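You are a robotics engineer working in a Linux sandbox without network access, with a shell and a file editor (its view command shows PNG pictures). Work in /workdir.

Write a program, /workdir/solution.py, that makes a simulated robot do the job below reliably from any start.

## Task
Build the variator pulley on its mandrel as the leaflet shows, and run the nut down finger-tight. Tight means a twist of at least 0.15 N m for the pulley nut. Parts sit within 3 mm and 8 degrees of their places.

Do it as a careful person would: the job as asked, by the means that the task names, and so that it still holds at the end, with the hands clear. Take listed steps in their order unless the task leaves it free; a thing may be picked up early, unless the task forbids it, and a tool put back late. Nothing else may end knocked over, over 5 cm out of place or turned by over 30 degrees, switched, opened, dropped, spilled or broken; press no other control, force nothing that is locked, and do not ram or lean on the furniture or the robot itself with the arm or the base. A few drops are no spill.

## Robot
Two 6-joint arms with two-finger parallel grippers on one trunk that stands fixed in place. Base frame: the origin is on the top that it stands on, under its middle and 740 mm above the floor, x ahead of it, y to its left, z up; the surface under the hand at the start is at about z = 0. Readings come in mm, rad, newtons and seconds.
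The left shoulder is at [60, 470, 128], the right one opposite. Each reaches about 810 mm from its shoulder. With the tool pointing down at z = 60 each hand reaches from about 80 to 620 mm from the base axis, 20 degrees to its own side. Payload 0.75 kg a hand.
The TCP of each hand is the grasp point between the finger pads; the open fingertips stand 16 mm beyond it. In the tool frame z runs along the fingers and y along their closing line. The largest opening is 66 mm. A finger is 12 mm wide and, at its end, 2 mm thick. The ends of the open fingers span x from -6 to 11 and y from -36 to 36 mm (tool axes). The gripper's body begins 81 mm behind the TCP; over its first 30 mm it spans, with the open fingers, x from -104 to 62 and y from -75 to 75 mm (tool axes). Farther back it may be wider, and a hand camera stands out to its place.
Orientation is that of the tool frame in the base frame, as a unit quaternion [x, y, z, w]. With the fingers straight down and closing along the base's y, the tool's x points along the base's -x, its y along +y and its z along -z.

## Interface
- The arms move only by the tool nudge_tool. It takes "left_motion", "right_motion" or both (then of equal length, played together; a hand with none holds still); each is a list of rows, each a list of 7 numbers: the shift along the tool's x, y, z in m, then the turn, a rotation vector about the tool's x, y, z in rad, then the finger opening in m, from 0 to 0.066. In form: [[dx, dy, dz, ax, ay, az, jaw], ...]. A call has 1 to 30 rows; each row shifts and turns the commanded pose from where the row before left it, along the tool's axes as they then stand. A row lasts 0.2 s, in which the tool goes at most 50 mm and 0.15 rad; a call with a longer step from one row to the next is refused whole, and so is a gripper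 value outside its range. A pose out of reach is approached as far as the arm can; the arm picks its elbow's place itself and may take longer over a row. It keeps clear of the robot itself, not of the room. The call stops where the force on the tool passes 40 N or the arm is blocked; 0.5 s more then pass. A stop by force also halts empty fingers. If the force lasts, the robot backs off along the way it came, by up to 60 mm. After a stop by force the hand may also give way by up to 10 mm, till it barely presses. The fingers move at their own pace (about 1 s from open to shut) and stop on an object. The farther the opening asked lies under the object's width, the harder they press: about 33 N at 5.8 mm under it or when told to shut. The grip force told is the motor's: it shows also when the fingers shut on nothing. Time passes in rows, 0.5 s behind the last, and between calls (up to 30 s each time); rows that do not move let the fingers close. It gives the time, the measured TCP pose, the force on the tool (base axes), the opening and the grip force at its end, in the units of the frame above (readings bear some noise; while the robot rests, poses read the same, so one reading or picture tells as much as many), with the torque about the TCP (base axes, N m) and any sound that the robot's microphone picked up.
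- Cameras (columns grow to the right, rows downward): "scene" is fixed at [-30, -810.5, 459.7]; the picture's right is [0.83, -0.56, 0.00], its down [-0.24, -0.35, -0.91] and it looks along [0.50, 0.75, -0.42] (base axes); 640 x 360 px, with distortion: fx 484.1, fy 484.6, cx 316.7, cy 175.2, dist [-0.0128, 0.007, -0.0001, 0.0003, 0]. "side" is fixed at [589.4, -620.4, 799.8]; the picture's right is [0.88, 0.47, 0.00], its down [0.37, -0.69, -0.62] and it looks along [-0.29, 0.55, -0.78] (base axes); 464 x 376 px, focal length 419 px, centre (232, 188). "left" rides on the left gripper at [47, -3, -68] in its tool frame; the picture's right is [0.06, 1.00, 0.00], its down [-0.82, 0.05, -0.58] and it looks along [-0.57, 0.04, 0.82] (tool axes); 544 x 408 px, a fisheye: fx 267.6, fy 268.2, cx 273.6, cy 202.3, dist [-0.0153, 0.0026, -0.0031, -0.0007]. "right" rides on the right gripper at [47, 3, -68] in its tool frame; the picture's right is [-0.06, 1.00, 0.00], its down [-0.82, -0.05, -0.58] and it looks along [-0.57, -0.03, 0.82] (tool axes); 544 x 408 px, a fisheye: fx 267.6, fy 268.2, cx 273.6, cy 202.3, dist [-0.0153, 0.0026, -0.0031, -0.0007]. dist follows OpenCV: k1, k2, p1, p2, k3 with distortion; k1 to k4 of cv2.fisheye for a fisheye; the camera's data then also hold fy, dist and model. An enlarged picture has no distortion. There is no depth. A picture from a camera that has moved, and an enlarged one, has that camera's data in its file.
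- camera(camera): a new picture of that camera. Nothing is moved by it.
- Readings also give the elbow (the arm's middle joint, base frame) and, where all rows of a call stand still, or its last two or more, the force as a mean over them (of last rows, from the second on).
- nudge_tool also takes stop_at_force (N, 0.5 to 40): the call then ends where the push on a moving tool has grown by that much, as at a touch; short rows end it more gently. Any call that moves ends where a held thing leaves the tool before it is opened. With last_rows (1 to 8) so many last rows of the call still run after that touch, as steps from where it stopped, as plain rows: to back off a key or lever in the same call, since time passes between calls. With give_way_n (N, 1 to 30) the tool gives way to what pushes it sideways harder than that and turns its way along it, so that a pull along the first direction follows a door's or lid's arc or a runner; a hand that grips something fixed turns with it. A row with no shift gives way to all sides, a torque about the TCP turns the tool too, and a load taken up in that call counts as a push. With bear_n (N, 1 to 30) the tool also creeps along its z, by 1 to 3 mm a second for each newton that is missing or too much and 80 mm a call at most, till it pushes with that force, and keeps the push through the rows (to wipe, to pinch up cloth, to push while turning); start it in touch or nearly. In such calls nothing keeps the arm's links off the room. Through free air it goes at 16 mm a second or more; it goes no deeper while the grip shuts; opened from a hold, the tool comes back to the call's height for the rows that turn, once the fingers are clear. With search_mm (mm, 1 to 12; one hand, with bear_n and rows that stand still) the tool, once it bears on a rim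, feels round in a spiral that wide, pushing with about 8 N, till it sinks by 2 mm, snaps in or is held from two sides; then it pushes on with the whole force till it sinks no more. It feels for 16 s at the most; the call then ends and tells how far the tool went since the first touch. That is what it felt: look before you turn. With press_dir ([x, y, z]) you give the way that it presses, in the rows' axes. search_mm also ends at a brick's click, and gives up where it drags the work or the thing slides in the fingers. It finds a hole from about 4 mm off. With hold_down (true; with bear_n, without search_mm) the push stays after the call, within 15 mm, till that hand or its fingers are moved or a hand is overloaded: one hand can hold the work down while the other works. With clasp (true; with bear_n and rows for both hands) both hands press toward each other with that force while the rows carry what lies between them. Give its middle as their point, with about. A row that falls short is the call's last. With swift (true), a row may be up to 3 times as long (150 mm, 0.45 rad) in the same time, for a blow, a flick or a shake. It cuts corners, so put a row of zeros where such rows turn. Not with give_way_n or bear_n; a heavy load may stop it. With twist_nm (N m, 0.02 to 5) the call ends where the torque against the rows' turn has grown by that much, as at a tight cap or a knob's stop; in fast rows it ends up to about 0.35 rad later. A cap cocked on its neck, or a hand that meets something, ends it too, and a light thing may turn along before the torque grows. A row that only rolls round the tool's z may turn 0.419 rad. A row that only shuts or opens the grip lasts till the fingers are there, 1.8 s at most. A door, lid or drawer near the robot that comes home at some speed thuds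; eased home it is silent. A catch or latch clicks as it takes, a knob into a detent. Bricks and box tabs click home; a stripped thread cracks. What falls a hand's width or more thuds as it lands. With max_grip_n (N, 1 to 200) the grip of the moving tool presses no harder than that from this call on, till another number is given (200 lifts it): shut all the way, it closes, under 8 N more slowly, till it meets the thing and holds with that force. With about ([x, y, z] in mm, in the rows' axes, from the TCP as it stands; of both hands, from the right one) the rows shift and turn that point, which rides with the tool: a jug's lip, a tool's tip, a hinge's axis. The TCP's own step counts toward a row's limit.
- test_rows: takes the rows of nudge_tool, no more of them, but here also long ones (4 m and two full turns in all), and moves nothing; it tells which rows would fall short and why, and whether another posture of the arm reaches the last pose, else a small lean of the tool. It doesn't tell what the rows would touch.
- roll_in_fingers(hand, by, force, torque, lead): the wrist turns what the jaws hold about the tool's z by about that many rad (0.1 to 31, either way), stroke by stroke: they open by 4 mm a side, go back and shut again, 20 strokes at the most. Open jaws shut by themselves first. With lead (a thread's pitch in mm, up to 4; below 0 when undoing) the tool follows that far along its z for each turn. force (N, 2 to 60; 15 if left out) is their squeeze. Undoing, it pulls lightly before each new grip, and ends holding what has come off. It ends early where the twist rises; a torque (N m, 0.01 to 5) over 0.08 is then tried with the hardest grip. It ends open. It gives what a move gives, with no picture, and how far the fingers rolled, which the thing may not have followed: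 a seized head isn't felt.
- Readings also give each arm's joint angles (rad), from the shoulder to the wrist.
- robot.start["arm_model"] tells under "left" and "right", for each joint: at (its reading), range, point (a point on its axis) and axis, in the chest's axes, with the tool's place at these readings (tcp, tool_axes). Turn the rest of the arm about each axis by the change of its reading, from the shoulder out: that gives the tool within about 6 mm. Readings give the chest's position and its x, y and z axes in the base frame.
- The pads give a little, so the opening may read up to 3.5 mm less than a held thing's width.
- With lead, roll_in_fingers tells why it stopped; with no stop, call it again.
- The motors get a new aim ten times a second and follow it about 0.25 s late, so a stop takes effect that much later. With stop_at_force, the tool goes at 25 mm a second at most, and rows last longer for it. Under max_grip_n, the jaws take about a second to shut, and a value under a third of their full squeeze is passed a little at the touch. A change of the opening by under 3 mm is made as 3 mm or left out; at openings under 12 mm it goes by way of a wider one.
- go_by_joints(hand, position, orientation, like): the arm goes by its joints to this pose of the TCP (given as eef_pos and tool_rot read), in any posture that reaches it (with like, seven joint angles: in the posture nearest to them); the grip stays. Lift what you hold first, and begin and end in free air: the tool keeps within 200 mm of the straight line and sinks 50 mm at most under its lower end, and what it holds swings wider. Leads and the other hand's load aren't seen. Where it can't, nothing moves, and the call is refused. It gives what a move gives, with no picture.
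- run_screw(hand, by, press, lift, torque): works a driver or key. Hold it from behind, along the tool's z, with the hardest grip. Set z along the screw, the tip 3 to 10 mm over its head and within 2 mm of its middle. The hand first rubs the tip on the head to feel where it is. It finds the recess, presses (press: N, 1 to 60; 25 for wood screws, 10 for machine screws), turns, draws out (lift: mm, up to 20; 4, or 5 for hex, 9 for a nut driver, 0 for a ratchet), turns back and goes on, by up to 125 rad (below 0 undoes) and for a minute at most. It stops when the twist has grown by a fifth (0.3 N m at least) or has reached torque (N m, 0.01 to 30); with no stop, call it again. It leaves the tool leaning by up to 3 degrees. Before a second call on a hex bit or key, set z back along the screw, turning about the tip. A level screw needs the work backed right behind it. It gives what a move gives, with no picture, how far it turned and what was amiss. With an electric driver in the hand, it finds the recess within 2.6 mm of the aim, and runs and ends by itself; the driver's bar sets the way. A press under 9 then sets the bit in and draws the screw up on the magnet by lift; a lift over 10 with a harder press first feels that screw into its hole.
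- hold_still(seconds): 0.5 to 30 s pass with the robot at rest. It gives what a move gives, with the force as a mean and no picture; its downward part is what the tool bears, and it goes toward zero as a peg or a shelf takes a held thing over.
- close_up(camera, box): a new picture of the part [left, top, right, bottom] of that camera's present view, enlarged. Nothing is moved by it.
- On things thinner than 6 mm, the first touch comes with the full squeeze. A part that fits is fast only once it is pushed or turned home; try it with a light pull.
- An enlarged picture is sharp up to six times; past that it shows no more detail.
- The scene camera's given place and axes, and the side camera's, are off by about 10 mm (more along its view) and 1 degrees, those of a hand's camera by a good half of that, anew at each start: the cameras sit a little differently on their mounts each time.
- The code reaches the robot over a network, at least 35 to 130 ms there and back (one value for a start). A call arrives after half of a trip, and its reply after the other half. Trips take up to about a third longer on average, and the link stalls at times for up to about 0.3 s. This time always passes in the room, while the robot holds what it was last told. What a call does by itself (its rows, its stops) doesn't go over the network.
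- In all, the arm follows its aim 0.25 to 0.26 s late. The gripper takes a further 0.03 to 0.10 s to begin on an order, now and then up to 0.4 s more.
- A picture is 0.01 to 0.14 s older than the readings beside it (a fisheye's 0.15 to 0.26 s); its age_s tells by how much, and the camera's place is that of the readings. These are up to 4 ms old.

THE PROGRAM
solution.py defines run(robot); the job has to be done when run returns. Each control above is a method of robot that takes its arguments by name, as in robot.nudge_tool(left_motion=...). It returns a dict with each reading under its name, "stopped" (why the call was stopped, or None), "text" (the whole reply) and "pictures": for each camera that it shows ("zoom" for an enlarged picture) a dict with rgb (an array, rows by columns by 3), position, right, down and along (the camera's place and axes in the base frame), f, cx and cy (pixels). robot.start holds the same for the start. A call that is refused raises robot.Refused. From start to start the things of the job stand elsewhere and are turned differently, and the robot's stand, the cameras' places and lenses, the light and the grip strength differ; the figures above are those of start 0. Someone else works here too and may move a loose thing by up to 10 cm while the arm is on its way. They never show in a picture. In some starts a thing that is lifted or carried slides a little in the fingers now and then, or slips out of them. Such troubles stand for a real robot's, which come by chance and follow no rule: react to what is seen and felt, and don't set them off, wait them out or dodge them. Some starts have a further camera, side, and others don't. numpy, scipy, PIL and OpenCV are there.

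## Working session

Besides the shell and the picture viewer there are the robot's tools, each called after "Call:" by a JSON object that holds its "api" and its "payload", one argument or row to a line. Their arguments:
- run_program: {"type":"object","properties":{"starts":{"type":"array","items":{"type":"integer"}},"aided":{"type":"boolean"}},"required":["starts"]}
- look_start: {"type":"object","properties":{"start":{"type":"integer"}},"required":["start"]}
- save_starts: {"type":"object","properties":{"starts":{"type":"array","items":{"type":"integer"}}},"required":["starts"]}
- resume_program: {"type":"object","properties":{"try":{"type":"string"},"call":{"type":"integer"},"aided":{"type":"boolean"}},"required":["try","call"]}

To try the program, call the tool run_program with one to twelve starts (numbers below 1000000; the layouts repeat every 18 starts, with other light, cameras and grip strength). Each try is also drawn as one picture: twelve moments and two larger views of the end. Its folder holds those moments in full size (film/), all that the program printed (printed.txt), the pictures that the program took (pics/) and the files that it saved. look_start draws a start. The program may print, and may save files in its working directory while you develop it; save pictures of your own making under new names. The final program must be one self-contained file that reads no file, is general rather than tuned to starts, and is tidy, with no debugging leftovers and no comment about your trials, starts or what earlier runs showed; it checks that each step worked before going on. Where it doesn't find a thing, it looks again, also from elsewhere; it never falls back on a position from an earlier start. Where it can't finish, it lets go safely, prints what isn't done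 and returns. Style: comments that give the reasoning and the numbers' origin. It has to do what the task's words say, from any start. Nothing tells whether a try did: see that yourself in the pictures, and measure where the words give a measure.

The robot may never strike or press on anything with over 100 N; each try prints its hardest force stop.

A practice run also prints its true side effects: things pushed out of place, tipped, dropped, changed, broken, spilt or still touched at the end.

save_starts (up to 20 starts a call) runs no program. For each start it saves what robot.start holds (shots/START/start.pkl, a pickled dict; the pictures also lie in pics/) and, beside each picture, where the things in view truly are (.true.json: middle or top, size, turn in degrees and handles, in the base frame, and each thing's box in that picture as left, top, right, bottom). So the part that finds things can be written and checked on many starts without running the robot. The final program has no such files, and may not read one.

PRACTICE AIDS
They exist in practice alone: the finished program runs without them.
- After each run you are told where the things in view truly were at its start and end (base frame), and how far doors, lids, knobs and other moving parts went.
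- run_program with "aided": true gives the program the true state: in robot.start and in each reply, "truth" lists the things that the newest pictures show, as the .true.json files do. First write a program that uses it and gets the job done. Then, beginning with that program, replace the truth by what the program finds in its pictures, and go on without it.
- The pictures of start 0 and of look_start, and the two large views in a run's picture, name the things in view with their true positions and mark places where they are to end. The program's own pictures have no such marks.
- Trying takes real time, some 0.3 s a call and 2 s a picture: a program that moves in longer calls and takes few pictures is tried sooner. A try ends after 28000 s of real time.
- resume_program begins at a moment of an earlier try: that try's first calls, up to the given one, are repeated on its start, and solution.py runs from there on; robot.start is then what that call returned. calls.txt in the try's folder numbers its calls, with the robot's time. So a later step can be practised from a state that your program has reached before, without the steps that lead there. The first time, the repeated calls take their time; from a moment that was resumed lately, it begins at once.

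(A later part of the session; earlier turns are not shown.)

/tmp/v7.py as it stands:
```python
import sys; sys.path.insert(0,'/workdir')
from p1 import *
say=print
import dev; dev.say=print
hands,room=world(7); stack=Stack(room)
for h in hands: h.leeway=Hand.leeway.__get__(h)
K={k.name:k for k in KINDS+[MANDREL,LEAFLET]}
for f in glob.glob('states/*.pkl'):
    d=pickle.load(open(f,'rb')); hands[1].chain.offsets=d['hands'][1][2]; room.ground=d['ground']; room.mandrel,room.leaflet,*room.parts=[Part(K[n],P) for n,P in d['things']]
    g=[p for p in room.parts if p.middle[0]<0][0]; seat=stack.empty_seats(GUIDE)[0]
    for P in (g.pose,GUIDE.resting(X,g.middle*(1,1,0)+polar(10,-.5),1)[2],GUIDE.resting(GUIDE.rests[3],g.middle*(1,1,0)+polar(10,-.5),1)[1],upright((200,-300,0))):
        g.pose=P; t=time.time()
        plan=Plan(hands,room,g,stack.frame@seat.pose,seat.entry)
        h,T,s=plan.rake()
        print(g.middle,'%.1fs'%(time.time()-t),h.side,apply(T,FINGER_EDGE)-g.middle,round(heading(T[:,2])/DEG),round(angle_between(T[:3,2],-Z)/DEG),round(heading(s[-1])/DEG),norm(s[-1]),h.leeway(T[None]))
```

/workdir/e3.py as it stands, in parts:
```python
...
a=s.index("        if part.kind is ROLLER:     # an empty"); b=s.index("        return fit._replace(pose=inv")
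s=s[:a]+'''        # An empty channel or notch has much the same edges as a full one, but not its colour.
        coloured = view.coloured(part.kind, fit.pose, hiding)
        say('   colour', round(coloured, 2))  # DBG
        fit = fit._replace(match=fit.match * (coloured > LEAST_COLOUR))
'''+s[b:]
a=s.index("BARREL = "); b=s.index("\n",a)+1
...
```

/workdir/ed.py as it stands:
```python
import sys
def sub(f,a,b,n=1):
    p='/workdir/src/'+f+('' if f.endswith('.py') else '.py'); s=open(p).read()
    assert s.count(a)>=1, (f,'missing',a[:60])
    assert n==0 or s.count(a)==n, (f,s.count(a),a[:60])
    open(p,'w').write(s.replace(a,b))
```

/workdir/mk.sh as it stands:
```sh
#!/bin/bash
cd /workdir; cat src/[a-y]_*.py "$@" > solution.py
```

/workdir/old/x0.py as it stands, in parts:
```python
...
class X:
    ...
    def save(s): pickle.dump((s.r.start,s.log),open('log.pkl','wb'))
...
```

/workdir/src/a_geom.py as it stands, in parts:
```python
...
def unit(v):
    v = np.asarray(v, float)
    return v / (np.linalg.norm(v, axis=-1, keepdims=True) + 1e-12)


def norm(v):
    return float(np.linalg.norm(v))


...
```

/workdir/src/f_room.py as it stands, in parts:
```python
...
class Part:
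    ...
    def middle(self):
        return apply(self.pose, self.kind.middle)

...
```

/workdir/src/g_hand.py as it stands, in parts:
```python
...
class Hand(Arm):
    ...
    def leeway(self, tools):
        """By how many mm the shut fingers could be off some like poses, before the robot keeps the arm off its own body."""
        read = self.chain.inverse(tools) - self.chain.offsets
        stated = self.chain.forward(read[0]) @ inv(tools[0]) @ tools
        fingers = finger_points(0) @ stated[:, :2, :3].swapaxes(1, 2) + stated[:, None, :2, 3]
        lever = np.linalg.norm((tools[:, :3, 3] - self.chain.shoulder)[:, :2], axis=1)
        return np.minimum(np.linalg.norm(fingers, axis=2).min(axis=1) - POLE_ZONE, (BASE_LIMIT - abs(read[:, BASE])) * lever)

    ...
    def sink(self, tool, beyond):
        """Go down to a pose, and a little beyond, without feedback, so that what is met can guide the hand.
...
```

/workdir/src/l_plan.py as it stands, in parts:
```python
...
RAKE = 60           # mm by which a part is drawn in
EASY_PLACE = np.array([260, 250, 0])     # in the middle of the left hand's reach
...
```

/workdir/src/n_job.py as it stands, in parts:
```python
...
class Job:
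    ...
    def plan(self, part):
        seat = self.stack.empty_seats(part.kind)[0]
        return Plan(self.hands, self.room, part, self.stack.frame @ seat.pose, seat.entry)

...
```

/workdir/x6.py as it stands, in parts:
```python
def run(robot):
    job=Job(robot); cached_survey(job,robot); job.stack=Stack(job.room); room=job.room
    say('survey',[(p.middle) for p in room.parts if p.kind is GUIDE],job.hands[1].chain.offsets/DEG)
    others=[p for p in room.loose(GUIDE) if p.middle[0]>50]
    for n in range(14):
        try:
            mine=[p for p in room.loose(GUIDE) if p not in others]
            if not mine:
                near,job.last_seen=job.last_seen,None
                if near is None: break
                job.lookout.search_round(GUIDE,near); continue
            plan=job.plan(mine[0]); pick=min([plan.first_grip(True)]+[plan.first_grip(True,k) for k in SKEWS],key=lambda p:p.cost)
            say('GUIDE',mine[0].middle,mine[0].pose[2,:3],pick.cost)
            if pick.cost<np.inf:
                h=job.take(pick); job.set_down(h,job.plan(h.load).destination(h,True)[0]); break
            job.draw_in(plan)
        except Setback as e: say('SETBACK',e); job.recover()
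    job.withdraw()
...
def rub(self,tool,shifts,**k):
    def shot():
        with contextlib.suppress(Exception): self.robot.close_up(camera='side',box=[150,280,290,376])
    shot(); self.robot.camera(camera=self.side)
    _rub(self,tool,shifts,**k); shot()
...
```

Call:
{"api": "run_program", "payload": {
  "starts": [7,25,43,61]
}}

```text
start 7: the program ran to its end; ended at 329 s after 144 calls; force stops 0; side effects: none; picture: runs/043_start7/film.png
truly, at the start (base frame, mm): steel bush middle [332.0, 207.0, 17.0], turned -57.0 degrees; sliding pulley face middle [208.0, 309.0, 19.0], turned 175.0 degrees; ramp plate middle [377.0, 472.0, 5.0], turned 92.0 degrees; roller weight middle [141.0, -70.0, 17.0], turned -90.0 degrees; roller weight middle [141.0, -115.0, 17.0], turned -90.0 degrees; roller weight middle [141.0, -160.0, 17.0], turned -90.0 degrees; roller weight middle [179.0, -70.0, 17.0], turned -90.0 degrees; roller weight middle [179.0, -115.0, 17.0], turned -90.0 degrees; roller weight middle [179.0, -160.0, 17.0], turned -90.0 degrees; slide guide middle [106.0, 79.0, 10.0], turned 28.0 degrees; slide guide middle [346.0, -212.0, 10.0], turned 96.0 degrees; slide guide middle [-45.0, -60.0, 10.0], turned 108.0 degrees; thick washer middle [267.0, -194.0, 18.0], turned -90.0 degrees; pulley nut middle [327.0, -40.0, 7.0], turned -60.0 degrees; leaflet middle [471.0, 30.0, 133.0], turned -89.0 degrees
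truly, at the end (base frame, mm): steel bush middle [332.0, 207.0, 17.0], turned -57.0 degrees; sliding pulley face middle [208.0, 309.0, 19.0], turned 175.0 degrees; ramp plate middle [377.0, 472.0, 5.0], turned 92.0 degrees; roller weight middle [141.0, -70.0, 17.0], turned -90.0 degrees; roller weight middle [141.0, -115.0, 17.0], turned -90.0 degrees; roller weight middle [141.0, -160.0, 17.0], turned -90.0 degrees; roller weight middle [179.0, -70.0, 17.0], turned -90.0 degrees; roller weight middle [179.0, -115.0, 17.0], turned -90.0 degrees; roller weight middle [179.0, -160.0, 17.0], turned -90.0 degrees; slide guide middle [106.0, 79.0, 10.0], turned 28.0 degrees; slide guide middle [346.0, -212.0, 10.0], turned 96.0 degrees; slide guide middle [-37.0, -57.0, 8.0], turned 81.0 degrees; thick washer middle [267.0, -194.0, 18.0], turned -90.0 degrees; pulley nut middle [327.0, -40.0, 7.0], turned -60.0 degrees

start 25: the program ran to its end; ended at 331 s after 120 calls; force stops 0; side effects: none; picture: runs/043_start25/film.png
truly, at the start (base frame, mm): steel bush middle [332.0, 207.0, 17.0], turned -57.0 degrees; sliding pulley face middle [208.0, 309.0, 19.0], turned 175.0 degrees; ramp plate middle [377.0, 472.0, 5.0], turned 92.0 degrees; roller weight middle [141.0, -70.0, 17.0], turned -90.0 degrees; roller weight middle [141.0, -115.0, 17.0], turned -90.0 degrees; roller weight middle [141.0, -160.0, 17.0], turned -90.0 degrees; roller weight middle [179.0, -70.0, 17.0], turned -90.0 degrees; roller weight middle [179.0, -115.0, 17.0], turned -90.0 degrees; roller weight middle [179.0, -160.0, 17.0], turned -90.0 degrees; slide guide middle [106.0, 79.0, 10.0], turned 28.0 degrees; slide guide middle [346.0, -212.0, 10.0],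 turned 96.0 degrees; slide guide middle [-45.0, -60.0, 10.0], turned 108.0 degrees; thick washer middle [267.0, -194.0, 18.0], turned -90.0 degrees; pulley nut middle [327.0, -40.0, 7.0], turned -60.0 degrees; leaflet middle [471.0, 30.0, 133.0], turned -89.0 degrees
truly, at the end (base frame, mm): steel bush middle [332.0, 207.0, 17.0], turned -57.0 degrees; sliding pulley face middle [208.0, 309.0, 19.0], turned 175.0 degrees; ramp plate middle [377.0, 472.0, 5.0], turned 92.0 degrees; roller weight middle [141.0, -70.0, 17.0], turned -90.0 degrees; roller weight middle [141.0, -115.0, 17.0], turned -90.0 degrees; roller weight middle [141.0, -160.0, 17.0], turned -90.0 degrees; roller weight middle [179.0, -70.0, 17.0], turned -90.0 degrees; roller weight middle [179.0, -115.0, 17.0], turned -90.0 degrees; roller weight middle [179.0, -160.0, 17.0], turned -90.0 degrees; slide guide middle [106.0, 79.0, 10.0], turned 28.0 degrees; slide guide middle [346.0, -212.0, 10.0], turned 96.0 degrees; slide guide middle [-37.0, -53.0, 8.0], turned 95.0 degrees; thick washer middle [267.0, -194.0, 18.0], turned -90.0 degrees; pulley nut middle [327.0, -40.0, 7.0], turned -60.0 degrees

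start 43: the program ran to its end; ended at 360 s after 143 calls; force stops 0; side effects: none; picture: runs/043_start43/film.png
truly, at the start (base frame, mm): steel bush middle [332.0, 207.0, 17.0], turned -57.0 degrees; sliding pulley face middle [208.0, 309.0, 19.0], turned 175.0 degrees; ramp plate middle [377.0, 472.0, 5.0], turned 92.0 degrees; roller weight middle [141.0, -70.0, 17.0], turned -90.0 degrees; roller weight middle [141.0, -115.0, 17.0], turned -90.0 degrees; roller weight middle [141.0, -160.0, 17.0], turned -90.0 degrees; roller weight middle [179.0, -70.0, 17.0], turned -90.0 degrees; roller weight middle [179.0, -115.0, 17.0], turned -90.0 degrees; roller weight middle [179.0, -160.0, 17.0], turned -90.0 degrees; slide guide middle [106.0, 79.0, 10.0], turned 28.0 degrees; slide guide middle [346.0, -212.0, 10.0], turned 96.0 degrees; slide guide middle [-45.0, -60.0, 10.0], turned 108.0 degrees; thick washer middle [267.0, -194.0, 18.0], turned -90.0 degrees; pulley nut middle [327.0, -40.0, 7.0], turned -60.0 degrees; leaflet middle [471.0, 30.0, 133.0], turned -89.0 degrees
truly, at the end (base frame, mm): steel bush middle [332.0, 207.0, 17.0], turned -57.0 degrees; sliding pulley face middle [208.0, 309.0, 19.0], turned 175.0 degrees; ramp plate middle [377.0, 472.0, 5.0], turned 92.0 degrees; roller weight middle [141.0, -70.0, 17.0], turned -90.0 degrees; roller weight middle [141.0, -115.0, 17.0], turned -90.0 degrees; roller weight middle [141.0, -160.0, 17.0], turned -90.0 degrees; roller weight middle [179.0, -70.0, 17.0], turned -90.0 degrees; roller weight middle [179.0, -115.0, 17.0], turned -90.0 degrees; roller weight middle [179.0, -160.0, 17.0], turned -90.0 degrees; slide guide middle [106.0, 79.0, 10.0], turned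 28.0 degrees; slide guide middle [346.0, -212.0, 10.0], turned 96.0 degrees; slide guide middle [-33.0, -58.0, 8.0], turned 105.0 degrees; thick washer middle [267.0, -194.0, 18.0], turned -90.0 degrees; pulley nut middle [327.0, -40.0, 7.0], turned -60.0 degrees

start 61: the program ran to its end; ended at 231 s after 101 calls; force stops 0; side effects: none; picture: runs/043_start61/film.png
truly, at the start (base frame, mm): steel bush middle [332.0, 207.0, 17.0], turned -57.0 degrees; sliding pulley face middle [208.0, 309.0, 19.0], turned 175.0 degrees; ramp plate middle [377.0, 472.0, 5.0], turned 92.0 degrees; roller weight middle [141.0, -70.0, 17.0], turned -90.0 degrees; roller weight middle [141.0, -115.0, 17.0], turned -90.0 degrees; roller weight middle [141.0, -160.0, 17.0], turned -90.0 degrees; roller weight middle [179.0, -70.0, 17.0], turned -90.0 degrees; roller weight middle [179.0, -115.0, 17.0], turned -90.0 degrees; roller weight middle [179.0, -160.0, 17.0], turned -90.0 degrees; slide guide middle [106.0, 79.0, 10.0], turned 28.0 degrees; slide guide middle [346.0, -212.0, 10.0], turned 96.0 degrees; slide guide middle [-45.0, -60.0, 10.0], turned 108.0 degrees; thick washer middle [267.0, -194.0, 18.0], turned -90.0 degrees; pulley nut middle [327.0, -40.0, 7.0], turned -60.0 degrees; leaflet middle [471.0, 30.0, 133.0], turned -89.0 degrees
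truly, at the end (base frame, mm): steel bush middle [332.0, 207.0, 17.0], turned -57.0 degrees; sliding pulley face middle [208.0, 309.0, 19.0], turned 175.0 degrees; ramp plate middle [377.0, 472.0, 5.0], turned 92.0 degrees; roller weight middle [141.0, -70.0, 17.0], turned -90.0 degrees; roller weight middle [141.0, -115.0, 17.0], turned -90.0 degrees; roller weight middle [141.0, -160.0, 17.0], turned -90.0 degrees; roller weight middle [179.0, -70.0, 17.0], turned -90.0 degrees; roller weight middle [179.0, -115.0, 17.0], turned -90.0 degrees; roller weight middle [179.0, -160.0, 17.0], turned -90.0 degrees; slide guide middle [106.0, 79.0, 10.0], turned 28.0 degrees; slide guide middle [346.0, -212.0, 10.0], turned 96.0 degrees; slide guide middle [-35.0, -56.0, 8.0], turned 106.0 degrees; thick washer middle [267.0, -194.0, 18.0], turned -90.0 degrees; pulley nut middle [327.0, -40.0, 7.0], turned -60.0 degrees
```

```bash
cd /workdir; for s in 7 25 43 61; do echo == $s; grep -v "examine\|survey\|margin" runs/043_start$s/out.txt | sed 's/right hand out of reach, approached as far as the arm can//' | cut -c1-200 | head -32; done
```

```text
== 7
GUIDE [-50.063 -60.55   10.589] [0.006 0.001 1.   ] inf
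rake right [-50.063 -60.55   10.589] at [-43.641 -63.453  20.589] lean 70.0000000000417 az 152.0 [ 45.466 -26.25    0.   ] [ 1.334  0.453  2.224  1.658  1.119 -2.694] [1.158]
   creep 21.6 11.07
   creep 10.2 0.99
   creep 4.7 1.08
   creep 1.9 1.01
   creep -0.3 0.58
   sink -1.5 [-0.548 -0.1    0.642] [-0.5, -5.2, 6.6]
   wiggle [ 38.73  -24.668  -2.754] [-2.8, 7.6, 1.7]
GUIDE [-41.605 -57.641   8.078] [ 0.005  1.    -0.01 ] inf
rake right [-41.605 -57.641   8.078] at [-34.343 -62.761  16.04 ] lean 67.00000000004864 az 148.0 [ 38.971 -22.5     0.   ] [ 1.332  0.419  2.261  1.694  1.043 -2.687] [1.621]
   creep 20.8 12.00
   creep 10.6 1.30
   creep 6.3 1.91
   creep 3.0 0.26
   sink 1.0 [0.159 0.598 2.777] [-0.7, -4.1, 2.8]
   sink -1.5 [0.751 1.952 1.395] [-1.2, -5.3, 7.2]
   wiggle [ 36.722 -22.572  -4.94 ] [0.5, 6.5, -4.5]
GUIDE [-41.692 -57.69    7.798] [-0.005  1.    -0.008] inf
rake right [-41.692 -57.69    7.798] at [-34.44  -62.753  15.771] lean 67.00000000004864 az 148.0 [ 38.971 -22.5     0.   ] [ 1.333  0.42   2.261  1.695  1.043 -2.688] [1.625]
   creep 20.5 12.82
   creep 9.1 0.46
   creep 4.1 0.66
   creep 1.0 0.61
   sink -1.0 [-0.044  1.672  1.858] [-1.9, -5.2, 5.8]
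   sink -2.5 [-0.076  2.65   1.635] [-0.3, -4.9, 8.8]
   wiggle [ 38.293 -22.606  -4.991] [1.3, 6.5, -6.9]
GUIDE [-41.778 -57.54    7.952] [ 0.004  1.    -0.01 ] inf
rake right [-41.778 -57.54    7.952] at [-34.518 -62.679  15.912] lean 67.00000000004864 az 148.0 [ 41.136 -23.75    0.   ] [ 1.333  0.419  2.26   1.695  1.043 -2.688] [1.559]
   creep 21.3 13.21
   creep 7.9 0.94
   creep 2.0 1.20
== 25
GUIDE [-51.07  -63.185   9.279] [-0.008  0.015  1.   ] inf
rake right [-51.07  -63.185   9.279] at [-44.551 -65.913  19.278] lean 69.00000000004398 az 152.0 [ 45.466 -26.25    0.   ] [ 1.337  0.445  2.229  1.658  1.102 -2.702] [0.593]
   creep 20.1 10.59
   creep 8.6 0.40
   creep 3.2 0.03
   sink 1.2 [0.837 0.611 1.995] [-0.5, -5.0, 3.9]
   sink -1.5 [1.851 2.991 1.074] [-1.5, -5.3, 6.3]
   wiggle [ 41.909 -24.492  -3.534] [-0.5, 6.0, -2.6]
GUIDE [-43.531 -55.437   7.026] [-0.012  1.    -0.012] inf
rake right [-43.531 -55.437   7.026] at [-34.133 -59.533  14.984] lean 66.00000000005102 az 148.0 [ 38.971 -22.5     0.   ] [ 1.336  0.42   2.242  1.687  1.024 -2.679] [-3.763]
   creep 21.7 12.34
  REACH [ 1.336  0.376  2.232  1.668  1.022 -2.636] [('', "row 2 (row 2: the arm would meet the robot's body; short by 9.0 mm and 0.0 rad)")]
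SETBACK the right hand was stopped: out of reach
GUIDE [-43.787 -55.442   6.804] [-0.012  1.    -0.014] inf
rake right [-43.787 -55.442   6.804] at [-34.38  -59.539  14.757] lean 66.00000000005102 az 148.0 [ 38.971 -22.5     0.   ] [ 1.337  0.421  2.242  1.688  1.024 -2.68 ] [-3.734]
   creep 22.1 12.85
  REACH [ 1.338  0.376  2.23   1.671  1.02  -2.635] [('', "row 2 (row 2: the arm would meet the robot's body; short by 9.0 mm and 0.0 rad)")]
SETBACK the right hand was stopped: out of reach
GUIDE [-43.896 -55.265   6.991] [-0.009  1.    -0.012] inf
rake right [-43.896 -55.265   6.991] at [-34.498 -59.38   14.95 ] lean 66.00000000005102 az 148.0 [ 41.136 -23.75    0.   ] [ 1.337  0.42   2.242  1.688  1.024 -2.679] [-3.884]
   creep 22.9 12.22
  REACH [ 1.338  0.374  2.231  1.67   1.017 -2.633] [('', "row 2 (row 2: the arm would meet the robot's body; short by 8.0 mm and 0.0 rad)")]
SETBACK the right hand was stopped: out of reach
GUIDE [-43.854 -55.52    6.983] [-0.011  1.    -0.012] inf
rake right [-43.854 -55.52    6.983] at [-34.458 -59.622  14.942] lean 66.00000000005102 az 148.0 [ 38.971 -22.5     0.   ] [ 1.337  0.42   2.243  1.688  1.024 -2.679] [-3.646]
   creep 22.0 13.34
  REACH [ 1.338  0.374  2.232  1.671  1.02  -2.636] [('', "row 2 (row 2: the arm would meet the robot's body; short by 8.0 mm and 0.0 rad)")]
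SETBACK the right hand was stopped: out of reach
GUIDE [-43.492 -55.506   7.015] [-0.01  1.   -0.01] inf
rake right [-43.492 -55.506   7.015] at [-34.11  -59.612  14.98 ] lean 66.00000000005102 az 148.0 [ 38.971 -22.5     0.   ] [ 1.336  0.42   2.243  1.687  1.025 -2.679] [-3.686]
   creep 22.8 12.31
  REACH [ 1.337  0.374  2.229  1.668  1.021 -2.632] [('', "row 2 (row 2: the arm would meet the robot's body; short by 9.0 mm and 0.0 rad)")]
== 43
GUIDE [-49.164 -60.988  10.906] [0.008 0.005 1.   ] inf
rake right [-49.164 -60.988  10.906] at [-41.268 -62.709  20.906] lean 70.0000000000417 az 150.0 [ 45.466 -26.25    0.   ] [ 1.334  0.444  2.245  1.696  1.105 -2.709] [1.373]
   creep 22.5 11.53
   creep 10.6 1.81
   creep 4.4 0.78
   creep 2.2 1.10
   creep -0.7 0.11
   sink -1.5 [1.163 0.701 0.117] [0.1, 1.0, 4.7]
   sink -3.0 [ 2.767  0.98  -0.5  ] [1.1, 2.0, 5.3]
   wiggle [ 41.602 -24.833  -2.87 ] [-1.5, 6.9, -0.7]
GUIDE [-38.238 -58.053   8.237] [ 0.001  1.    -0.012] inf
rake right [-38.238 -58.053   8.237] at [-30.093 -60.725  16.194] lean 67.00000000004864 az 144.0 [ 34.641 -20.      0.   ] [ 1.337  0.403  2.298  1.775  1.014 -2.718] [0.509]
   creep 23.6 13.68
   creep 13.9 2.31
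   creep 7.1 1.88
   creep 2.7 1.45
   creep 0.5 1.56
   sink -1.5 [1.339 1.464 1.286] [-1.5, -6.0, 8.1]
   wiggle [ 27.314 -19.312  -3.946] [-1.8, 6.2, 0.0]
GUIDE [-38.247 -58.075   8.049] [ 0.002  1.    -0.01 ] inf
rake right [-38.247 -58.075   8.049] at [-32.56  -60.975  16.01 ] lean 67.00000000004864 az 146.0 [ 41.136 -23.75    0.   ] [ 1.336  0.413  2.277  1.735  1.028 -2.702] [0.493]
   creep 23.6 13.78
   creep 9.4 2.56
   creep 3.4 1.56
   creep 0.8 1.68
   creep 7.2 1.16
   creep 4.1 1.37
   creep 0.5 1.30
   sink -1.5 [1.271 2.264 1.554] [-1.3, -4.7, 7.4]
   wiggle [ 33.576 -24.434  -4.659] [0.3, 5.7, -4.8]
GUIDE [-38.301 -58.219   8.384] [ 0.002  1.    -0.011] inf
rake right [-38.301 -58.219   8.384] at [-32.605 -61.127  16.341] lean 67.00000000004864 az 146.0 [ 41.136 -23.75    0.   ] [ 1.336  0.411  2.278  1.735  1.028 -2.701] [0.647]
== 61
GUIDE [-49.31  -60.738  10.581] [0.007 0.003 1.   ] inf
rake right [-49.31  -60.738  10.581] at [-41.432 -62.458  20.581] lean 70.0000000000417 az 150.0 [ 45.466 -26.25    0.   ] [ 1.335  0.446  2.242  1.695  1.106 -2.706] [0.95]
   creep 20.2 9.52
   creep 9.3 1.08
   creep 3.3 0.72
   sink 1.3 [ 0.141 -0.905  1.797] [0.0, 0.3, 2.9]
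   sink -1.5 [ 0.149 -0.062  0.341] [-0.1, -0.5, 5.7]
   sink -3.0 [-0.043 -0.064  0.253] [-0.5, -2.5, 7.6]
   wiggle [ 41.261 -25.482  -2.627] [-2.9, 3.6, 1.8]
GUIDE [-38.509 -57.683   8.37 ] [ 0.006  1.    -0.006] inf
rake right [-38.509 -57.683   8.37 ] at [-30.404 -60.363  16.346] lean 67.00000000004864 az 144.0 [ 36.806 -21.25    0.   ] [ 1.338  0.404  2.295  1.775  1.015 -2.714] [0.05]
   creep 22.8 11.83
   creep 10.4 2.02
   creep 4.1 1.62
   creep 2.1 1.42
   creep 2.4 1.99
   creep -0.7 1.06
   sink -1.5 [1.209 0.933 0.786] [-0.6, -5.2, 9.9]
   wiggle [ 27.31  -22.461  -4.49 ] [-2.7, 7.2, 0.4]
GUIDE [-39.605 -56.343   8.016] [ 0.002  1.    -0.007] inf
rake right [-39.605 -56.343   8.016] at [-37.655 -60.951  15.989] lean 67.00000000004866 az 150.0 [ 41.136 -23.75    0.   ] [ 1.338  0.433  2.23   1.657  1.057 -2.666] [-1.569]
   creep 20.8 13.49
   creep 8.7 1.31
   creep 3.2 1.58
   creep 0.9 0.64
   sink -1.1 [0.551 0.523 1.447] [-0.9, -4.8, 7.6]
   sink -2.6 [0.365 0.838 1.269] [-1.1, -5.7, 6.7]
   wiggle [ 38.823 -23.916  -4.604] [2.0, 5.7, -4.2]
GUIDE [-39.566 -56.375   7.945] [ 0.001  1.    -0.007] inf
rake right [-39.566 -56.375   7.945] at [-37.617 -60.978  15.919] lean 67.00000000004866 az 150.0 [ 41.136 -23.75    0.   ] [ 1.338  0.434  2.23   1.657  1.057 -2.666] [-1.542]
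   creep 20.7 14.68
   creep 9.7 2.75
```

```bash
cd /workdir; grep -n "camera\|close_up" runs/043_start43/calls.txt | head -20 | cut -c1-120; ls runs/043_start43/pics | grep png | head -30 | tr '\n' ' '; echo;  ls runs/043_start7/pics | grep png | head -30 | tr '\n' ' '
```

```text
14:14 31.3 s close_up
15:15 31.4 s camera
17:17 36.6 s close_up
22:22 49.8 s camera
24:24 55.0 s close_up
35:35 85.5 s close_up
36:36 85.7 s camera
38:38 89.9 s close_up
42:42 100.3 s camera
44:44 106.3 s close_up
57:57 137.5 s close_up
58:58 137.7 s camera
60:60 142.5 s close_up
64:64 152.7 s camera
66:66 158.4 s close_up
76:76 185.3 s close_up
77:77 185.4 s camera
79:79 190.2 s close_up
83:83 200.6 s camera
85:85 206.6 s close_up
000_left.png 000_right.png 000_scene.png 000_side.png 018_zoom.png 019_right.png 022_zoom.png 028_right.png 031_zoom.png 045_zoom.png 046_right.png 049_zoom.png 054_right.png 057_zoom.png 073_zoom.png 074_right.png 077_zoom.png 082_right.png 084_zoom.png 096_zoom.png 097_right.png 100_zoom.png 105_right.png 107_zoom.png 123_right.png 125_zoom.png 138_zoom.png 139_right.png 141_zoom.png 146_right.png 
000_left.png 000_right.png 000_scene.png 000_side.png 017_zoom.png 018_right.png 021_zoom.png 027_right.png 031_zoom.png 044_zoom.png 045_right.png 048_zoom.png 053_right.png 056_zoom.png 070_zoom.png 071_right.png 073_zoom.png 079_right.png 081_zoom.png 093_zoom.png 094_right.png 096_zoom.png 101_right.png 104_zoom.png 116_zoom.png 117_right.png 119_zoom.png 124_right.png 126_zoom.png 141_zoom.png 
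```

```bash
cd /workdir; python3 - <<'E'
from PIL import Image
import numpy as np
fs=['runs/043_start43/pics/019_right.png','runs/043_start43/pics/046_right.png','runs/043_start43/pics/074_right.png','runs/043_start7/pics/045_right.png']
ims=[Image.open(f).convert('RGB').crop((200,50,360,210)).resize((400,400),Image.BICUBIC) for f in fs]
ims+=[Image.open('runs/043_start7/pics/%s_zoom.png'%n).convert('RGB').resize((500,400)).crop((0,0,400,400)) for n in ('044','048')]
M=Image.new('RGB',(1200,800))
for i,im in enumerate(ims): M.paste(im,(i%3*400,i//3*400))
M.save('v/a.jpg')
E
```

```text
(no output)
```

View /workdir/v/a.jpg

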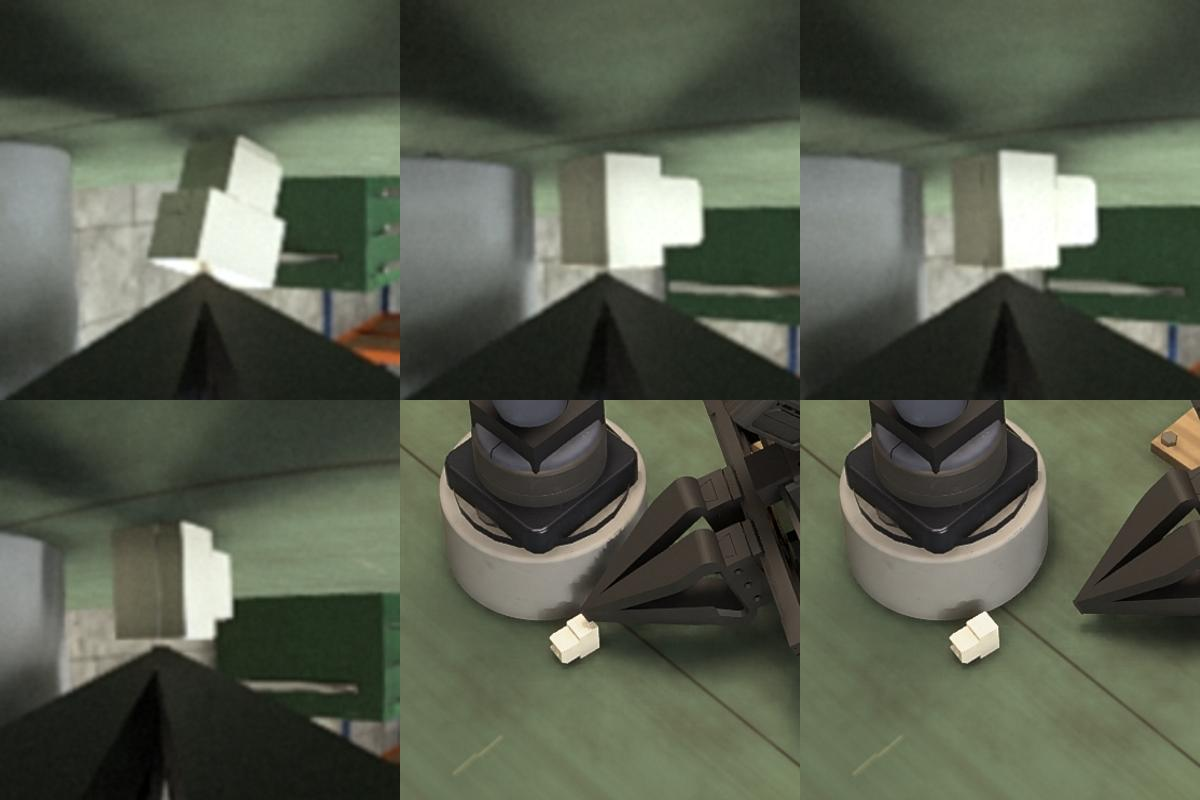

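```bash
cd /workdir; OMP_NUM_THREADS=1 python3 - <<'E'
from ed import sub
sub('l_plan',"gain = free * (ways[-1] @ (EASY_PLACE * (1, np.sign(self.part.middle[1]), 1) - self.part.middle))",
"inward = unit(EASY_PLACE * (1, np.sign(self.part.middle[1]), 1) - self.part.middle)\n        gain = free * (ways[-1] @ inward + np.minimum(room[-1], RAKE))     # inward, and out into the open")
sub('l_plan',"margins = np.minimum(hand.leeway(tools), insets[i]) - 0.3 * tools[:, 2, 2]",
"margins = np.minimum(hand.leeway(tools), insets[i]) - 0.3 * tools[:, 2, 2] - 0.3 * norm(points[i] - top.mean(axis=0))")
sub('n_job',"""        hand.sink(tool, 1.5)
        # Pressed hard at once, a standing part shoots its foot away. Like this it topples toward the hand.
        hand.rub(tool, way - Z * np.minimum(0.4 * np.linalg.norm(way, axis=1, keepdims=True), 6), push=1.5)
""","""        if np.ptp(plan.part.triangles, axis=(0, 1)).argmax() == 2:
            # Pressed hard at once, a tall part shoots its foot away. Like this it topples toward the hand.
            hand.sink(tool, 1.5)
            hand.rub(tool, way - Z * np.minimum(0.4 * np.linalg.norm(way, axis=1, keepdims=True), 6), push=1.5)
        else:
            hand.sink(tool, 5)
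            hand.rub(tool, way, push=7)
""")
E
sed -i 's/range(14)/range(7)/' x6.py; sed -i 's/for P in (g.pose,.*/for P in (g.pose,GUIDE.resting(X,g.middle*(1,1,0)+polar(15,-72*DEG),DEG)[108]):/; s/apply(T,FINGER_EDGE)-g.middle/apply(inv(g.pose)@T,FINGER_EDGE),heading(g.pose[:,2])\/DEG/' /tmp/v7.py; OMP_NUM_THREADS=1 python3 /tmp/v7.py
```

```text
  margin -0.9546095676327042
[-49.16 -60.99  10.91] 2.5s right [-3.63 -4.13 20.05] -39.51496259516426 152 70 -70 57.5 [0.59]
  margin 3.2540958598573675
[-44.53 -75.25   5.5 ] 2.6s right [ 5.5  -2.24 15.  ] -72.0 164 64 -50 50.0 [4.3]
  margin -1.0446303550487464
[-49.31 -60.74  10.58] 3.7s right [-5.   -2.3  20.04] -47.10100731019618 154 70 -70 57.5 [0.52]
  margin 3.183981469015043
[-44.67 -75.     5.5 ] 3.2s right [ 5.5  -3.23 14.42] -72.0 162 64 -50 52.50000000000001 [4.7]
  margin -1.1383040043495316
[-50.06 -60.55  10.59] 2.9s right [-4.64 -5.24 20.03] -63.665824513215306 152 70 -70 57.5 [1.16]
  margin 2.682996448927449
[-45.43 -74.82   5.5 ] 3.0s right [ 5.5  -3.23 14.42] -72.0 162 64 -50 50.0 [4.2]
  margin -1.1005276709400373
[-51.07 -63.19   9.28] 2.0s right [-4.41 -3.28 20.02] 43.931047566560984 154 69 -60 57.50000000000001 [0.44]
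  margin 3.3415959038784693
[-46.43 -77.45   5.5 ] 2.4s right [ 5.5  -2.24 15.  ] -72.0 164 64 -50 52.50000000000001 [4.86]
```

```bash
cd /workdir; ./mk.sh x1.py x6.py
```

```text
(no output)
```

Call:
{"api": "run_program", "payload": {
  "starts": [7,25,43,61]
}}

```text
start 7: the program ran to its end; ended at 201 s after 83 calls; force stops 0; side effects: none; picture: runs/044_start7/film.png
truly, at the start (base frame, mm): steel bush middle [332.0, 207.0, 17.0], turned -57.0 degrees; sliding pulley face middle [208.0, 309.0, 19.0], turned 175.0 degrees; ramp plate middle [377.0, 472.0, 5.0], turned 92.0 degrees; roller weight middle [141.0, -70.0, 17.0], turned -90.0 degrees; roller weight middle [141.0, -115.0, 17.0], turned -90.0 degrees; roller weight middle [141.0, -160.0, 17.0], turned -90.0 degrees; roller weight middle [179.0, -70.0, 17.0], turned -90.0 degrees; roller weight middle [179.0, -115.0, 17.0], turned -90.0 degrees; roller weight middle [179.0, -160.0, 17.0], turned -90.0 degrees; slide guide middle [106.0, 79.0, 10.0], turned 28.0 degrees; slide guide middle [346.0, -212.0, 10.0], turned 96.0 degrees; slide guide middle [-45.0, -60.0, 10.0], turned 108.0 degrees; thick washer middle [267.0, -194.0, 18.0], turned -90.0 degrees; pulley nut middle [327.0, -40.0, 7.0], turned -60.0 degrees; leaflet middle [471.0, 30.0, 133.0], turned -89.0 degrees
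truly, at the end (base frame, mm): steel bush middle [332.0, 207.0, 17.0], turned -57.0 degrees; sliding pulley face middle [208.0, 309.0, 19.0], turned 175.0 degrees; ramp plate middle [377.0, 472.0, 5.0], turned 92.0 degrees; roller weight middle [141.0, -70.0, 17.0], turned -90.0 degrees; roller weight middle [141.0, -115.0, 17.0], turned -90.0 degrees; roller weight middle [141.0, -160.0, 17.0], turned -90.0 degrees; roller weight middle [179.0, -70.0, 17.0], turned -90.0 degrees; roller weight middle [179.0, -115.0, 17.0], turned -90.0 degrees; roller weight middle [179.0, -160.0, 17.0], turned -90.0 degrees; slide guide middle [106.0, 79.0, 10.0], turned 28.0 degrees; slide guide middle [346.0, -212.0, 10.0], turned 96.0 degrees; slide guide middle [-43.0, -65.0, 6.0], turned -41.0 degrees; thick washer middle [267.0, -194.0, 18.0], turned -90.0 degrees; pulley nut middle [327.0, -40.0, 7.0], turned -60.0 degrees

start 25: the program ran to its end; ended at 184 s after 73 calls; force stops 0; side effects: none; picture: runs/044_start25/film.png
truly, at the start (base frame, mm): steel bush middle [332.0, 207.0, 17.0], turned -57.0 degrees; sliding pulley face middle [208.0, 309.0, 19.0], turned 175.0 degrees; ramp plate middle [377.0, 472.0, 5.0], turned 92.0 degrees; roller weight middle [141.0, -70.0, 17.0], turned -90.0 degrees; roller weight middle [141.0, -115.0, 17.0], turned -90.0 degrees; roller weight middle [141.0, -160.0, 17.0], turned -90.0 degrees; roller weight middle [179.0, -70.0, 17.0], turned -90.0 degrees; roller weight middle [179.0, -115.0, 17.0], turned -90.0 degrees; roller weight middle [179.0, -160.0, 17.0], turned -90.0 degrees; slide guide middle [106.0, 79.0, 10.0], turned 28.0 degrees; slide guide middle [346.0, -212.0, 10.0],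 turned 96.0 degrees; slide guide middle [-45.0, -60.0, 10.0], turned 108.0 degrees; thick washer middle [267.0, -194.0, 18.0], turned -90.0 degrees; pulley nut middle [327.0, -40.0, 7.0], turned -60.0 degrees; leaflet middle [471.0, 30.0, 133.0], turned -89.0 degrees
truly, at the end (base frame, mm): steel bush middle [332.0, 207.0, 17.0], turned -57.0 degrees; sliding pulley face middle [208.0, 309.0, 19.0], turned 175.0 degrees; ramp plate middle [377.0, 472.0, 5.0], turned 92.0 degrees; roller weight middle [141.0, -70.0, 17.0], turned -90.0 degrees; roller weight middle [141.0, -115.0, 17.0], turned -90.0 degrees; roller weight middle [141.0, -160.0, 17.0], turned -90.0 degrees; roller weight middle [179.0, -70.0, 17.0], turned -90.0 degrees; roller weight middle [179.0, -115.0, 17.0], turned -90.0 degrees; roller weight middle [179.0, -160.0, 17.0], turned -90.0 degrees; slide guide middle [106.0, 79.0, 10.0], turned 28.0 degrees; slide guide middle [346.0, -212.0, 10.0], turned 96.0 degrees; slide guide middle [-45.0, -65.0, 6.0], turned -38.0 degrees; thick washer middle [267.0, -194.0, 18.0], turned -90.0 degrees; pulley nut middle [327.0, -40.0, 7.0], turned -60.0 degrees

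start 43: the program ran to its end; ended at 200 s after 83 calls; force stops 0; side effects: none; picture: runs/044_start43/film.png
truly, at the start (base frame, mm): steel bush middle [332.0, 207.0, 17.0], turned -57.0 degrees; sliding pulley face middle [208.0, 309.0, 19.0], turned 175.0 degrees; ramp plate middle [377.0, 472.0, 5.0], turned 92.0 degrees; roller weight middle [141.0, -70.0, 17.0], turned -90.0 degrees; roller weight middle [141.0, -115.0, 17.0], turned -90.0 degrees; roller weight middle [141.0, -160.0, 17.0], turned -90.0 degrees; roller weight middle [179.0, -70.0, 17.0], turned -90.0 degrees; roller weight middle [179.0, -115.0, 17.0], turned -90.0 degrees; roller weight middle [179.0, -160.0, 17.0], turned -90.0 degrees; slide guide middle [106.0, 79.0, 10.0], turned 28.0 degrees; slide guide middle [346.0, -212.0, 10.0], turned 96.0 degrees; slide guide middle [-45.0, -60.0, 10.0], turned 108.0 degrees; thick washer middle [267.0, -194.0, 18.0], turned -90.0 degrees; pulley nut middle [327.0, -40.0, 7.0], turned -60.0 degrees; leaflet middle [471.0, 30.0, 133.0], turned -89.0 degrees
truly, at the end (base frame, mm): steel bush middle [332.0, 207.0, 17.0], turned -57.0 degrees; sliding pulley face middle [208.0, 309.0, 19.0], turned 175.0 degrees; ramp plate middle [377.0, 472.0, 5.0], turned 92.0 degrees; roller weight middle [141.0, -70.0, 17.0], turned -90.0 degrees; roller weight middle [141.0, -115.0, 17.0], turned -90.0 degrees; roller weight middle [141.0, -160.0, 17.0], turned -90.0 degrees; roller weight middle [179.0, -70.0, 17.0], turned -90.0 degrees; roller weight middle [179.0, -115.0, 17.0], turned -90.0 degrees; roller weight middle [179.0, -160.0, 17.0], turned -90.0 degrees; slide guide middle [106.0, 79.0, 10.0], turned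 28.0 degrees; slide guide middle [346.0, -212.0, 10.0], turned 96.0 degrees; slide guide middle [-42.0, -68.0, 6.0], turned -34.0 degrees; thick washer middle [267.0, -194.0, 18.0], turned -90.0 degrees; pulley nut middle [327.0, -40.0, 7.0], turned -60.0 degrees

start 61: the program ran to its end; ended at 165 s after 67 calls; force stops 0; side effects: none; picture: runs/044_start61/film.png
truly, at the start (base frame, mm): steel bush middle [332.0, 207.0, 17.0], turned -57.0 degrees; sliding pulley face middle [208.0, 309.0, 19.0], turned 175.0 degrees; ramp plate middle [377.0, 472.0, 5.0], turned 92.0 degrees; roller weight middle [141.0, -70.0, 17.0], turned -90.0 degrees; roller weight middle [141.0, -115.0, 17.0], turned -90.0 degrees; roller weight middle [141.0, -160.0, 17.0], turned -90.0 degrees; roller weight middle [179.0, -70.0, 17.0], turned -90.0 degrees; roller weight middle [179.0, -115.0, 17.0], turned -90.0 degrees; roller weight middle [179.0, -160.0, 17.0], turned -90.0 degrees; slide guide middle [106.0, 79.0, 10.0], turned 28.0 degrees; slide guide middle [346.0, -212.0, 10.0], turned 96.0 degrees; slide guide middle [-45.0, -60.0, 10.0], turned 108.0 degrees; thick washer middle [267.0, -194.0, 18.0], turned -90.0 degrees; pulley nut middle [327.0, -40.0, 7.0], turned -60.0 degrees; leaflet middle [471.0, 30.0, 133.0], turned -89.0 degrees
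truly, at the end (base frame, mm): steel bush middle [332.0, 207.0, 17.0], turned -57.0 degrees; sliding pulley face middle [208.0, 309.0, 19.0], turned 175.0 degrees; ramp plate middle [377.0, 472.0, 5.0], turned 92.0 degrees; roller weight middle [141.0, -70.0, 17.0], turned -90.0 degrees; roller weight middle [141.0, -115.0, 17.0], turned -90.0 degrees; roller weight middle [141.0, -160.0, 17.0], turned -90.0 degrees; roller weight middle [179.0, -70.0, 17.0], turned -90.0 degrees; roller weight middle [179.0, -115.0, 17.0], turned -90.0 degrees; roller weight middle [179.0, -160.0, 17.0], turned -90.0 degrees; slide guide middle [106.0, 79.0, 10.0], turned 28.0 degrees; slide guide middle [346.0, -212.0, 10.0], turned 96.0 degrees; slide guide middle [-43.0, -63.0, 6.0], turned -42.0 degrees; thick washer middle [267.0, -194.0, 18.0], turned -90.0 degrees; pulley nut middle [327.0, -40.0, 7.0], turned -60.0 degrees
```

```bash
cd /workdir; for s in 7 25 43 61; do echo == $s; grep -v "examine\|survey\|margin\|creep" runs/044_start$s/out.txt | sed 's/right hand out of reach, approached as far as the arm can//' | cut -c1-200 | head -24; done
```

```text
== 7
GUIDE [-50.063 -60.55   10.589] [0.006 0.001 1.   ] inf
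rake right [-50.063 -60.55   10.589] at [-43.641 -63.453  20.589] lean 70.0000000000417 az 152.0 [ 19.666 -54.032   0.   ] [ 1.334  0.453  2.224  1.658  1.119 -2.694] [1.158]
   sink -1.5 [-0.116  0.24   0.874] [-0.6, -6.0, 4.2]
   sink -3.0 [0.28  2.379 0.58 ] [-0.2, -5.7, 7.2]
   wiggle [ 17.334 -50.109  -2.833] [-1.1, 7.5, -1.4]
GUIDE [-47.691 -65.795   5.998] [ 1.     0.002 -0.014] inf
rake right [-47.691 -65.795   5.998] at [-42.289 -71.767  11.498] lean 64.0000000000559 az 160.0 [ 28.75  -49.796   0.   ] [ 1.337  0.453  2.145  1.443  1.099 -2.584] [0.276]
   sink 0.1 [0.516 1.318 1.635] [0.3, 1.7, 2.7]
   sink -4.9 [0.298 2.245 0.775] [-0.5, -3.8, 11.5]
   wiggle [ 26.808 -45.881  -5.672] [0.5, 7.6, -3.4]
GUIDE [-47.992 -65.732   6.197] [ 1.     0.004 -0.016] inf
rake right [-47.992 -65.732   6.197] at [-40.622 -69.012  11.697] lean 64.0000000000559 az 158.0 [ 28.75  -49.796   0.   ] [ 1.337  0.446  2.159  1.475  1.08  -2.59 ] [0.038]
   sink -1.1 [0.611 0.225 0.833] [-0.4, -5.3, 5.2]
   sink -5.0 [1.329 4.407 0.466] [-1.4, -5.0, 10.6]
   wiggle [ 27.675 -50.384  -6.629] [1.9, 7.0, -6.8]
GUIDE [-47.923 -65.99    5.941] [ 1.     0.003 -0.014] inf
rake right [-47.923 -65.99    5.941] at [-40.564 -69.268  11.44 ] lean 64.0000000000559 az 158.0 [ 28.75  -49.796   0.   ] [ 1.337  0.447  2.16   1.475  1.08  -2.591] [0.299]
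   sink -1.0 [1.678 2.11  1.268] [-1.7, -6.4, 4.8]
   sink -5.0 [2.228 4.838 0.792] [-2.0, -6.0, 9.8]
   wiggle [ 23.463 -51.375  -6.461] [1.5, 7.3, -6.6]
== 25
GUIDE [-51.07  -63.185   9.279] [-0.008  0.015  1.   ] inf
rake right [-51.07  -63.185   9.279] at [-46.496 -66.299  19.278] lean 69.00000000004398 az 154.0 [ 28.75  -49.796   0.   ] [ 1.337  0.454  2.206  1.621  1.117 -2.687] [0.441]
   sink -0.9 [0.834 1.963 1.471] [-0.5, -5.7, 6.8]
   sink -2.4 [1.175 3.38  1.48 ] [-0.2, -5.3, 8.7]
   wiggle [ 25.336 -47.822  -3.636] [-1.5, 7.7, -1.7]
GUIDE [-50.54  -67.162   4.959] [ 1.     0.017 -0.012] inf
rake right [-50.54  -67.162   4.959] at [-43.141 -70.366  10.458] lean 64.0000000000559 az 160.0 [ 28.75  -49.796   0.   ] [ 1.338  0.461  2.136  1.451  1.098 -2.598] [-1.854]
   sink -1.0 [1.552 0.994 1.587] [-1.7, -6.0, 4.4]
  REACH [ 1.338  0.472  2.118  1.458  1.096 -2.607] [('', "row 1 (row 1: the arm would meet the robot's body; short by 3.0 mm and 0.0 rad)")]
SETBACK the right hand was stopped: out of reach
GUIDE [-50.64  -67.059   4.819] [ 1.     0.015 -0.011] inf
rake right [-50.64  -67.059   4.819] at [-43.256 -70.27   10.318] lean 64.0000000000559 az 160.0 [ 28.75  -49.796   0.   ] [ 1.338  0.462  2.135  1.451  1.098 -2.598] [-1.975]
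   sink -1.7 [0.098 1.2   1.545] [-0.3, -3.7, 5.9]
   sink -5.0 [0.376 3.257 1.391] [-1.5, -4.6, 10.6]
   wiggle [ 25.745 -48.204  -4.67 ] [0.3, 8.1, -4.0]
GUIDE [-50.435 -67.245   4.893] [ 1.     0.015 -0.01 ] inf
rake right [-50.435 -67.245   4.893] at [-43.049 -70.454  10.393] lean 64.0000000000559 az 160.0 [ 28.75  -49.796   0.   ] [ 1.337  0.461  2.136  1.45   1.098 -2.598] [-1.745]
   sink -2.8 [-0.214  1.767  1.583] [1.3, 1.0, 6.4]
   sink -5.0 [-0.306  2.564  1.189] [0.7, 0.0, 10.7]
   wiggle [ 26.534 -47.092  -4.293] [0.5, 6.6, -4.4]
== 43
GUIDE [-49.164 -60.988  10.906] [0.008 0.005 1.   ] inf
rake right [-49.164 -60.988  10.906] at [-44.068 -63.283  20.906] lean 70.0000000000417 az 152.0 [ 19.666 -54.032   0.   ] [ 1.336  0.453  2.224  1.66   1.118 -2.694] [0.784]
   sink -1.5 [0.93  1.996 0.462] [-1.1, -5.4, 7.1]
   wiggle [ 18.059 -51.447  -3.016] [-1.0, 8.4, -0.1]
GUIDE [-45.678 -68.225   6.527] [ 1.     0.003 -0.02 ] inf
rake right [-45.678 -68.225   6.527] at [-40.914 -73.459  12.026] lean 65.00000000005343 az 160.0 [ 28.75  -49.796   0.   ] [ 1.328  0.459  2.151  1.451  1.117 -2.603] [3.005]
   sink -1.1 [0.742 1.481 0.706] [-1.7, -5.9, 6.3]
   sink -5.0 [1.201 3.93  0.375] [-0.9, -5.4, 10.9]
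   wiggle [ 27.725 -46.7    -4.48 ] [-0.1, 6.6, -1.5]
GUIDE [-45.857 -68.679   6.108] [ 1.     0.003 -0.019] inf
rake right [-45.857 -68.679   6.108] at [-40.119 -72.822  11.607] lean 64.0000000000559 az 160.0 [ 28.75  -49.796   0.   ] [ 1.331  0.452  2.147  1.438  1.102 -2.587] [2.019]
   sink -0.4 [0.11  1.949 0.985] [-1.2, -6.6, 5.4]
   sink -5.0 [0.507 5.055 0.727] [-1.4, -5.3, 11.7]
   wiggle [ 26.192 -46.176  -6.205] [0.0, 7.7, -3.4]
GUIDE [-46.046 -68.175   6.241] [ 1.     0.002 -0.019] inf
rake right [-46.046 -68.175   6.241] at [-40.62  -74.153  11.74 ] lean 64.0000000000559 az 160.0 [ 28.75  -49.796   0.   ] [ 1.331  0.45   2.153  1.44   1.101 -2.59 ] [2.627]
   sink 1.7 [-0.576 -0.012  1.351] [0.3, 0.7, 2.9]
   sink -3.3 [-0.435  2.114  0.66 ] [-1.5, -2.8, 11.3]
   wiggle [ 26.947 -47.542  -5.934] [-0.2, 7.1, -3.6]
== 61
GUIDE [-49.31  -60.738  10.581] [0.007 0.003 1.   ] inf
rake right [-49.31  -60.738  10.581] at [-45.577 -64.882  20.581] lean 70.0000000000417 az 154.0 [ 19.666 -54.032   0.   ] [ 1.334  0.463  2.203  1.621  1.136 -2.679] [0.522]
   sink 1.5 [0.567 1.076 2.253] [-2.6, -6.4, 3.3]
   sink -1.5 [0.402 1.067 0.702] [-0.8, -5.4, 6.9]
   wiggle [ 17.47  -51.81   -2.144] [-0.3, 7.6, -1.0]
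GUIDE [-47.512 -63.456   5.713] [ 1.     0.006 -0.015] inf
rake right [-47.512 -63.456   5.713] at [-40.138 -66.722  11.213] lean 64.0000000000559 az 158.0 [ 28.75  -49.796   0.   ] [ 1.338  0.454  2.148  1.473  1.082 -2.584] [-2.583]
   sink 0.6 [ 0.048 -0.177  2.506] [-0.2, -5.8, 2.9]
  REACH [ 1.334  0.474  2.131  1.488  1.084 -2.6  ] [('', "row 1 (row 1: the arm would meet the robot's body; short by 4.0 mm and 0.0 rad)")]
SETBACK the right hand was stopped: out of reach
GUIDE [-47.683 -63.295   5.727] [ 1.     0.008 -0.015] inf
rake right [-47.683 -63.295   5.727] at [-41.14  -68.004  11.227] lean 64.0000000000559 az 160.0 [ 28.75  -49.796   0.   ] [ 1.337  0.463  2.127  1.438  1.102 -2.574] [-3.114]
   sink -2.1 [0.064 1.218 0.965] [-0.5, -1.4, 9.8]
   wiggle [ 27.217 -48.57   -5.779] [1.2, 6.8, -5.0]
GUIDE [-47.479 -63.349   5.997] [ 1.     0.008 -0.015] inf
rake right [-47.479 -63.349   5.997] at [-40.101 -66.61   11.497] lean 64.0000000000559 az 158.0 [ 28.75  -49.796   0.   ] [ 1.338  0.453  2.147  1.472  1.082 -2.583] [-2.695]
  REACH [ 1.338  0.456  2.128  1.478  1.089 -2.586] [('', "row 1 (row 1: the arm would meet the robot's body; short by 4.0 mm and 0.0 rad)")]
SETBACK the right hand was stopped: out of reach
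```

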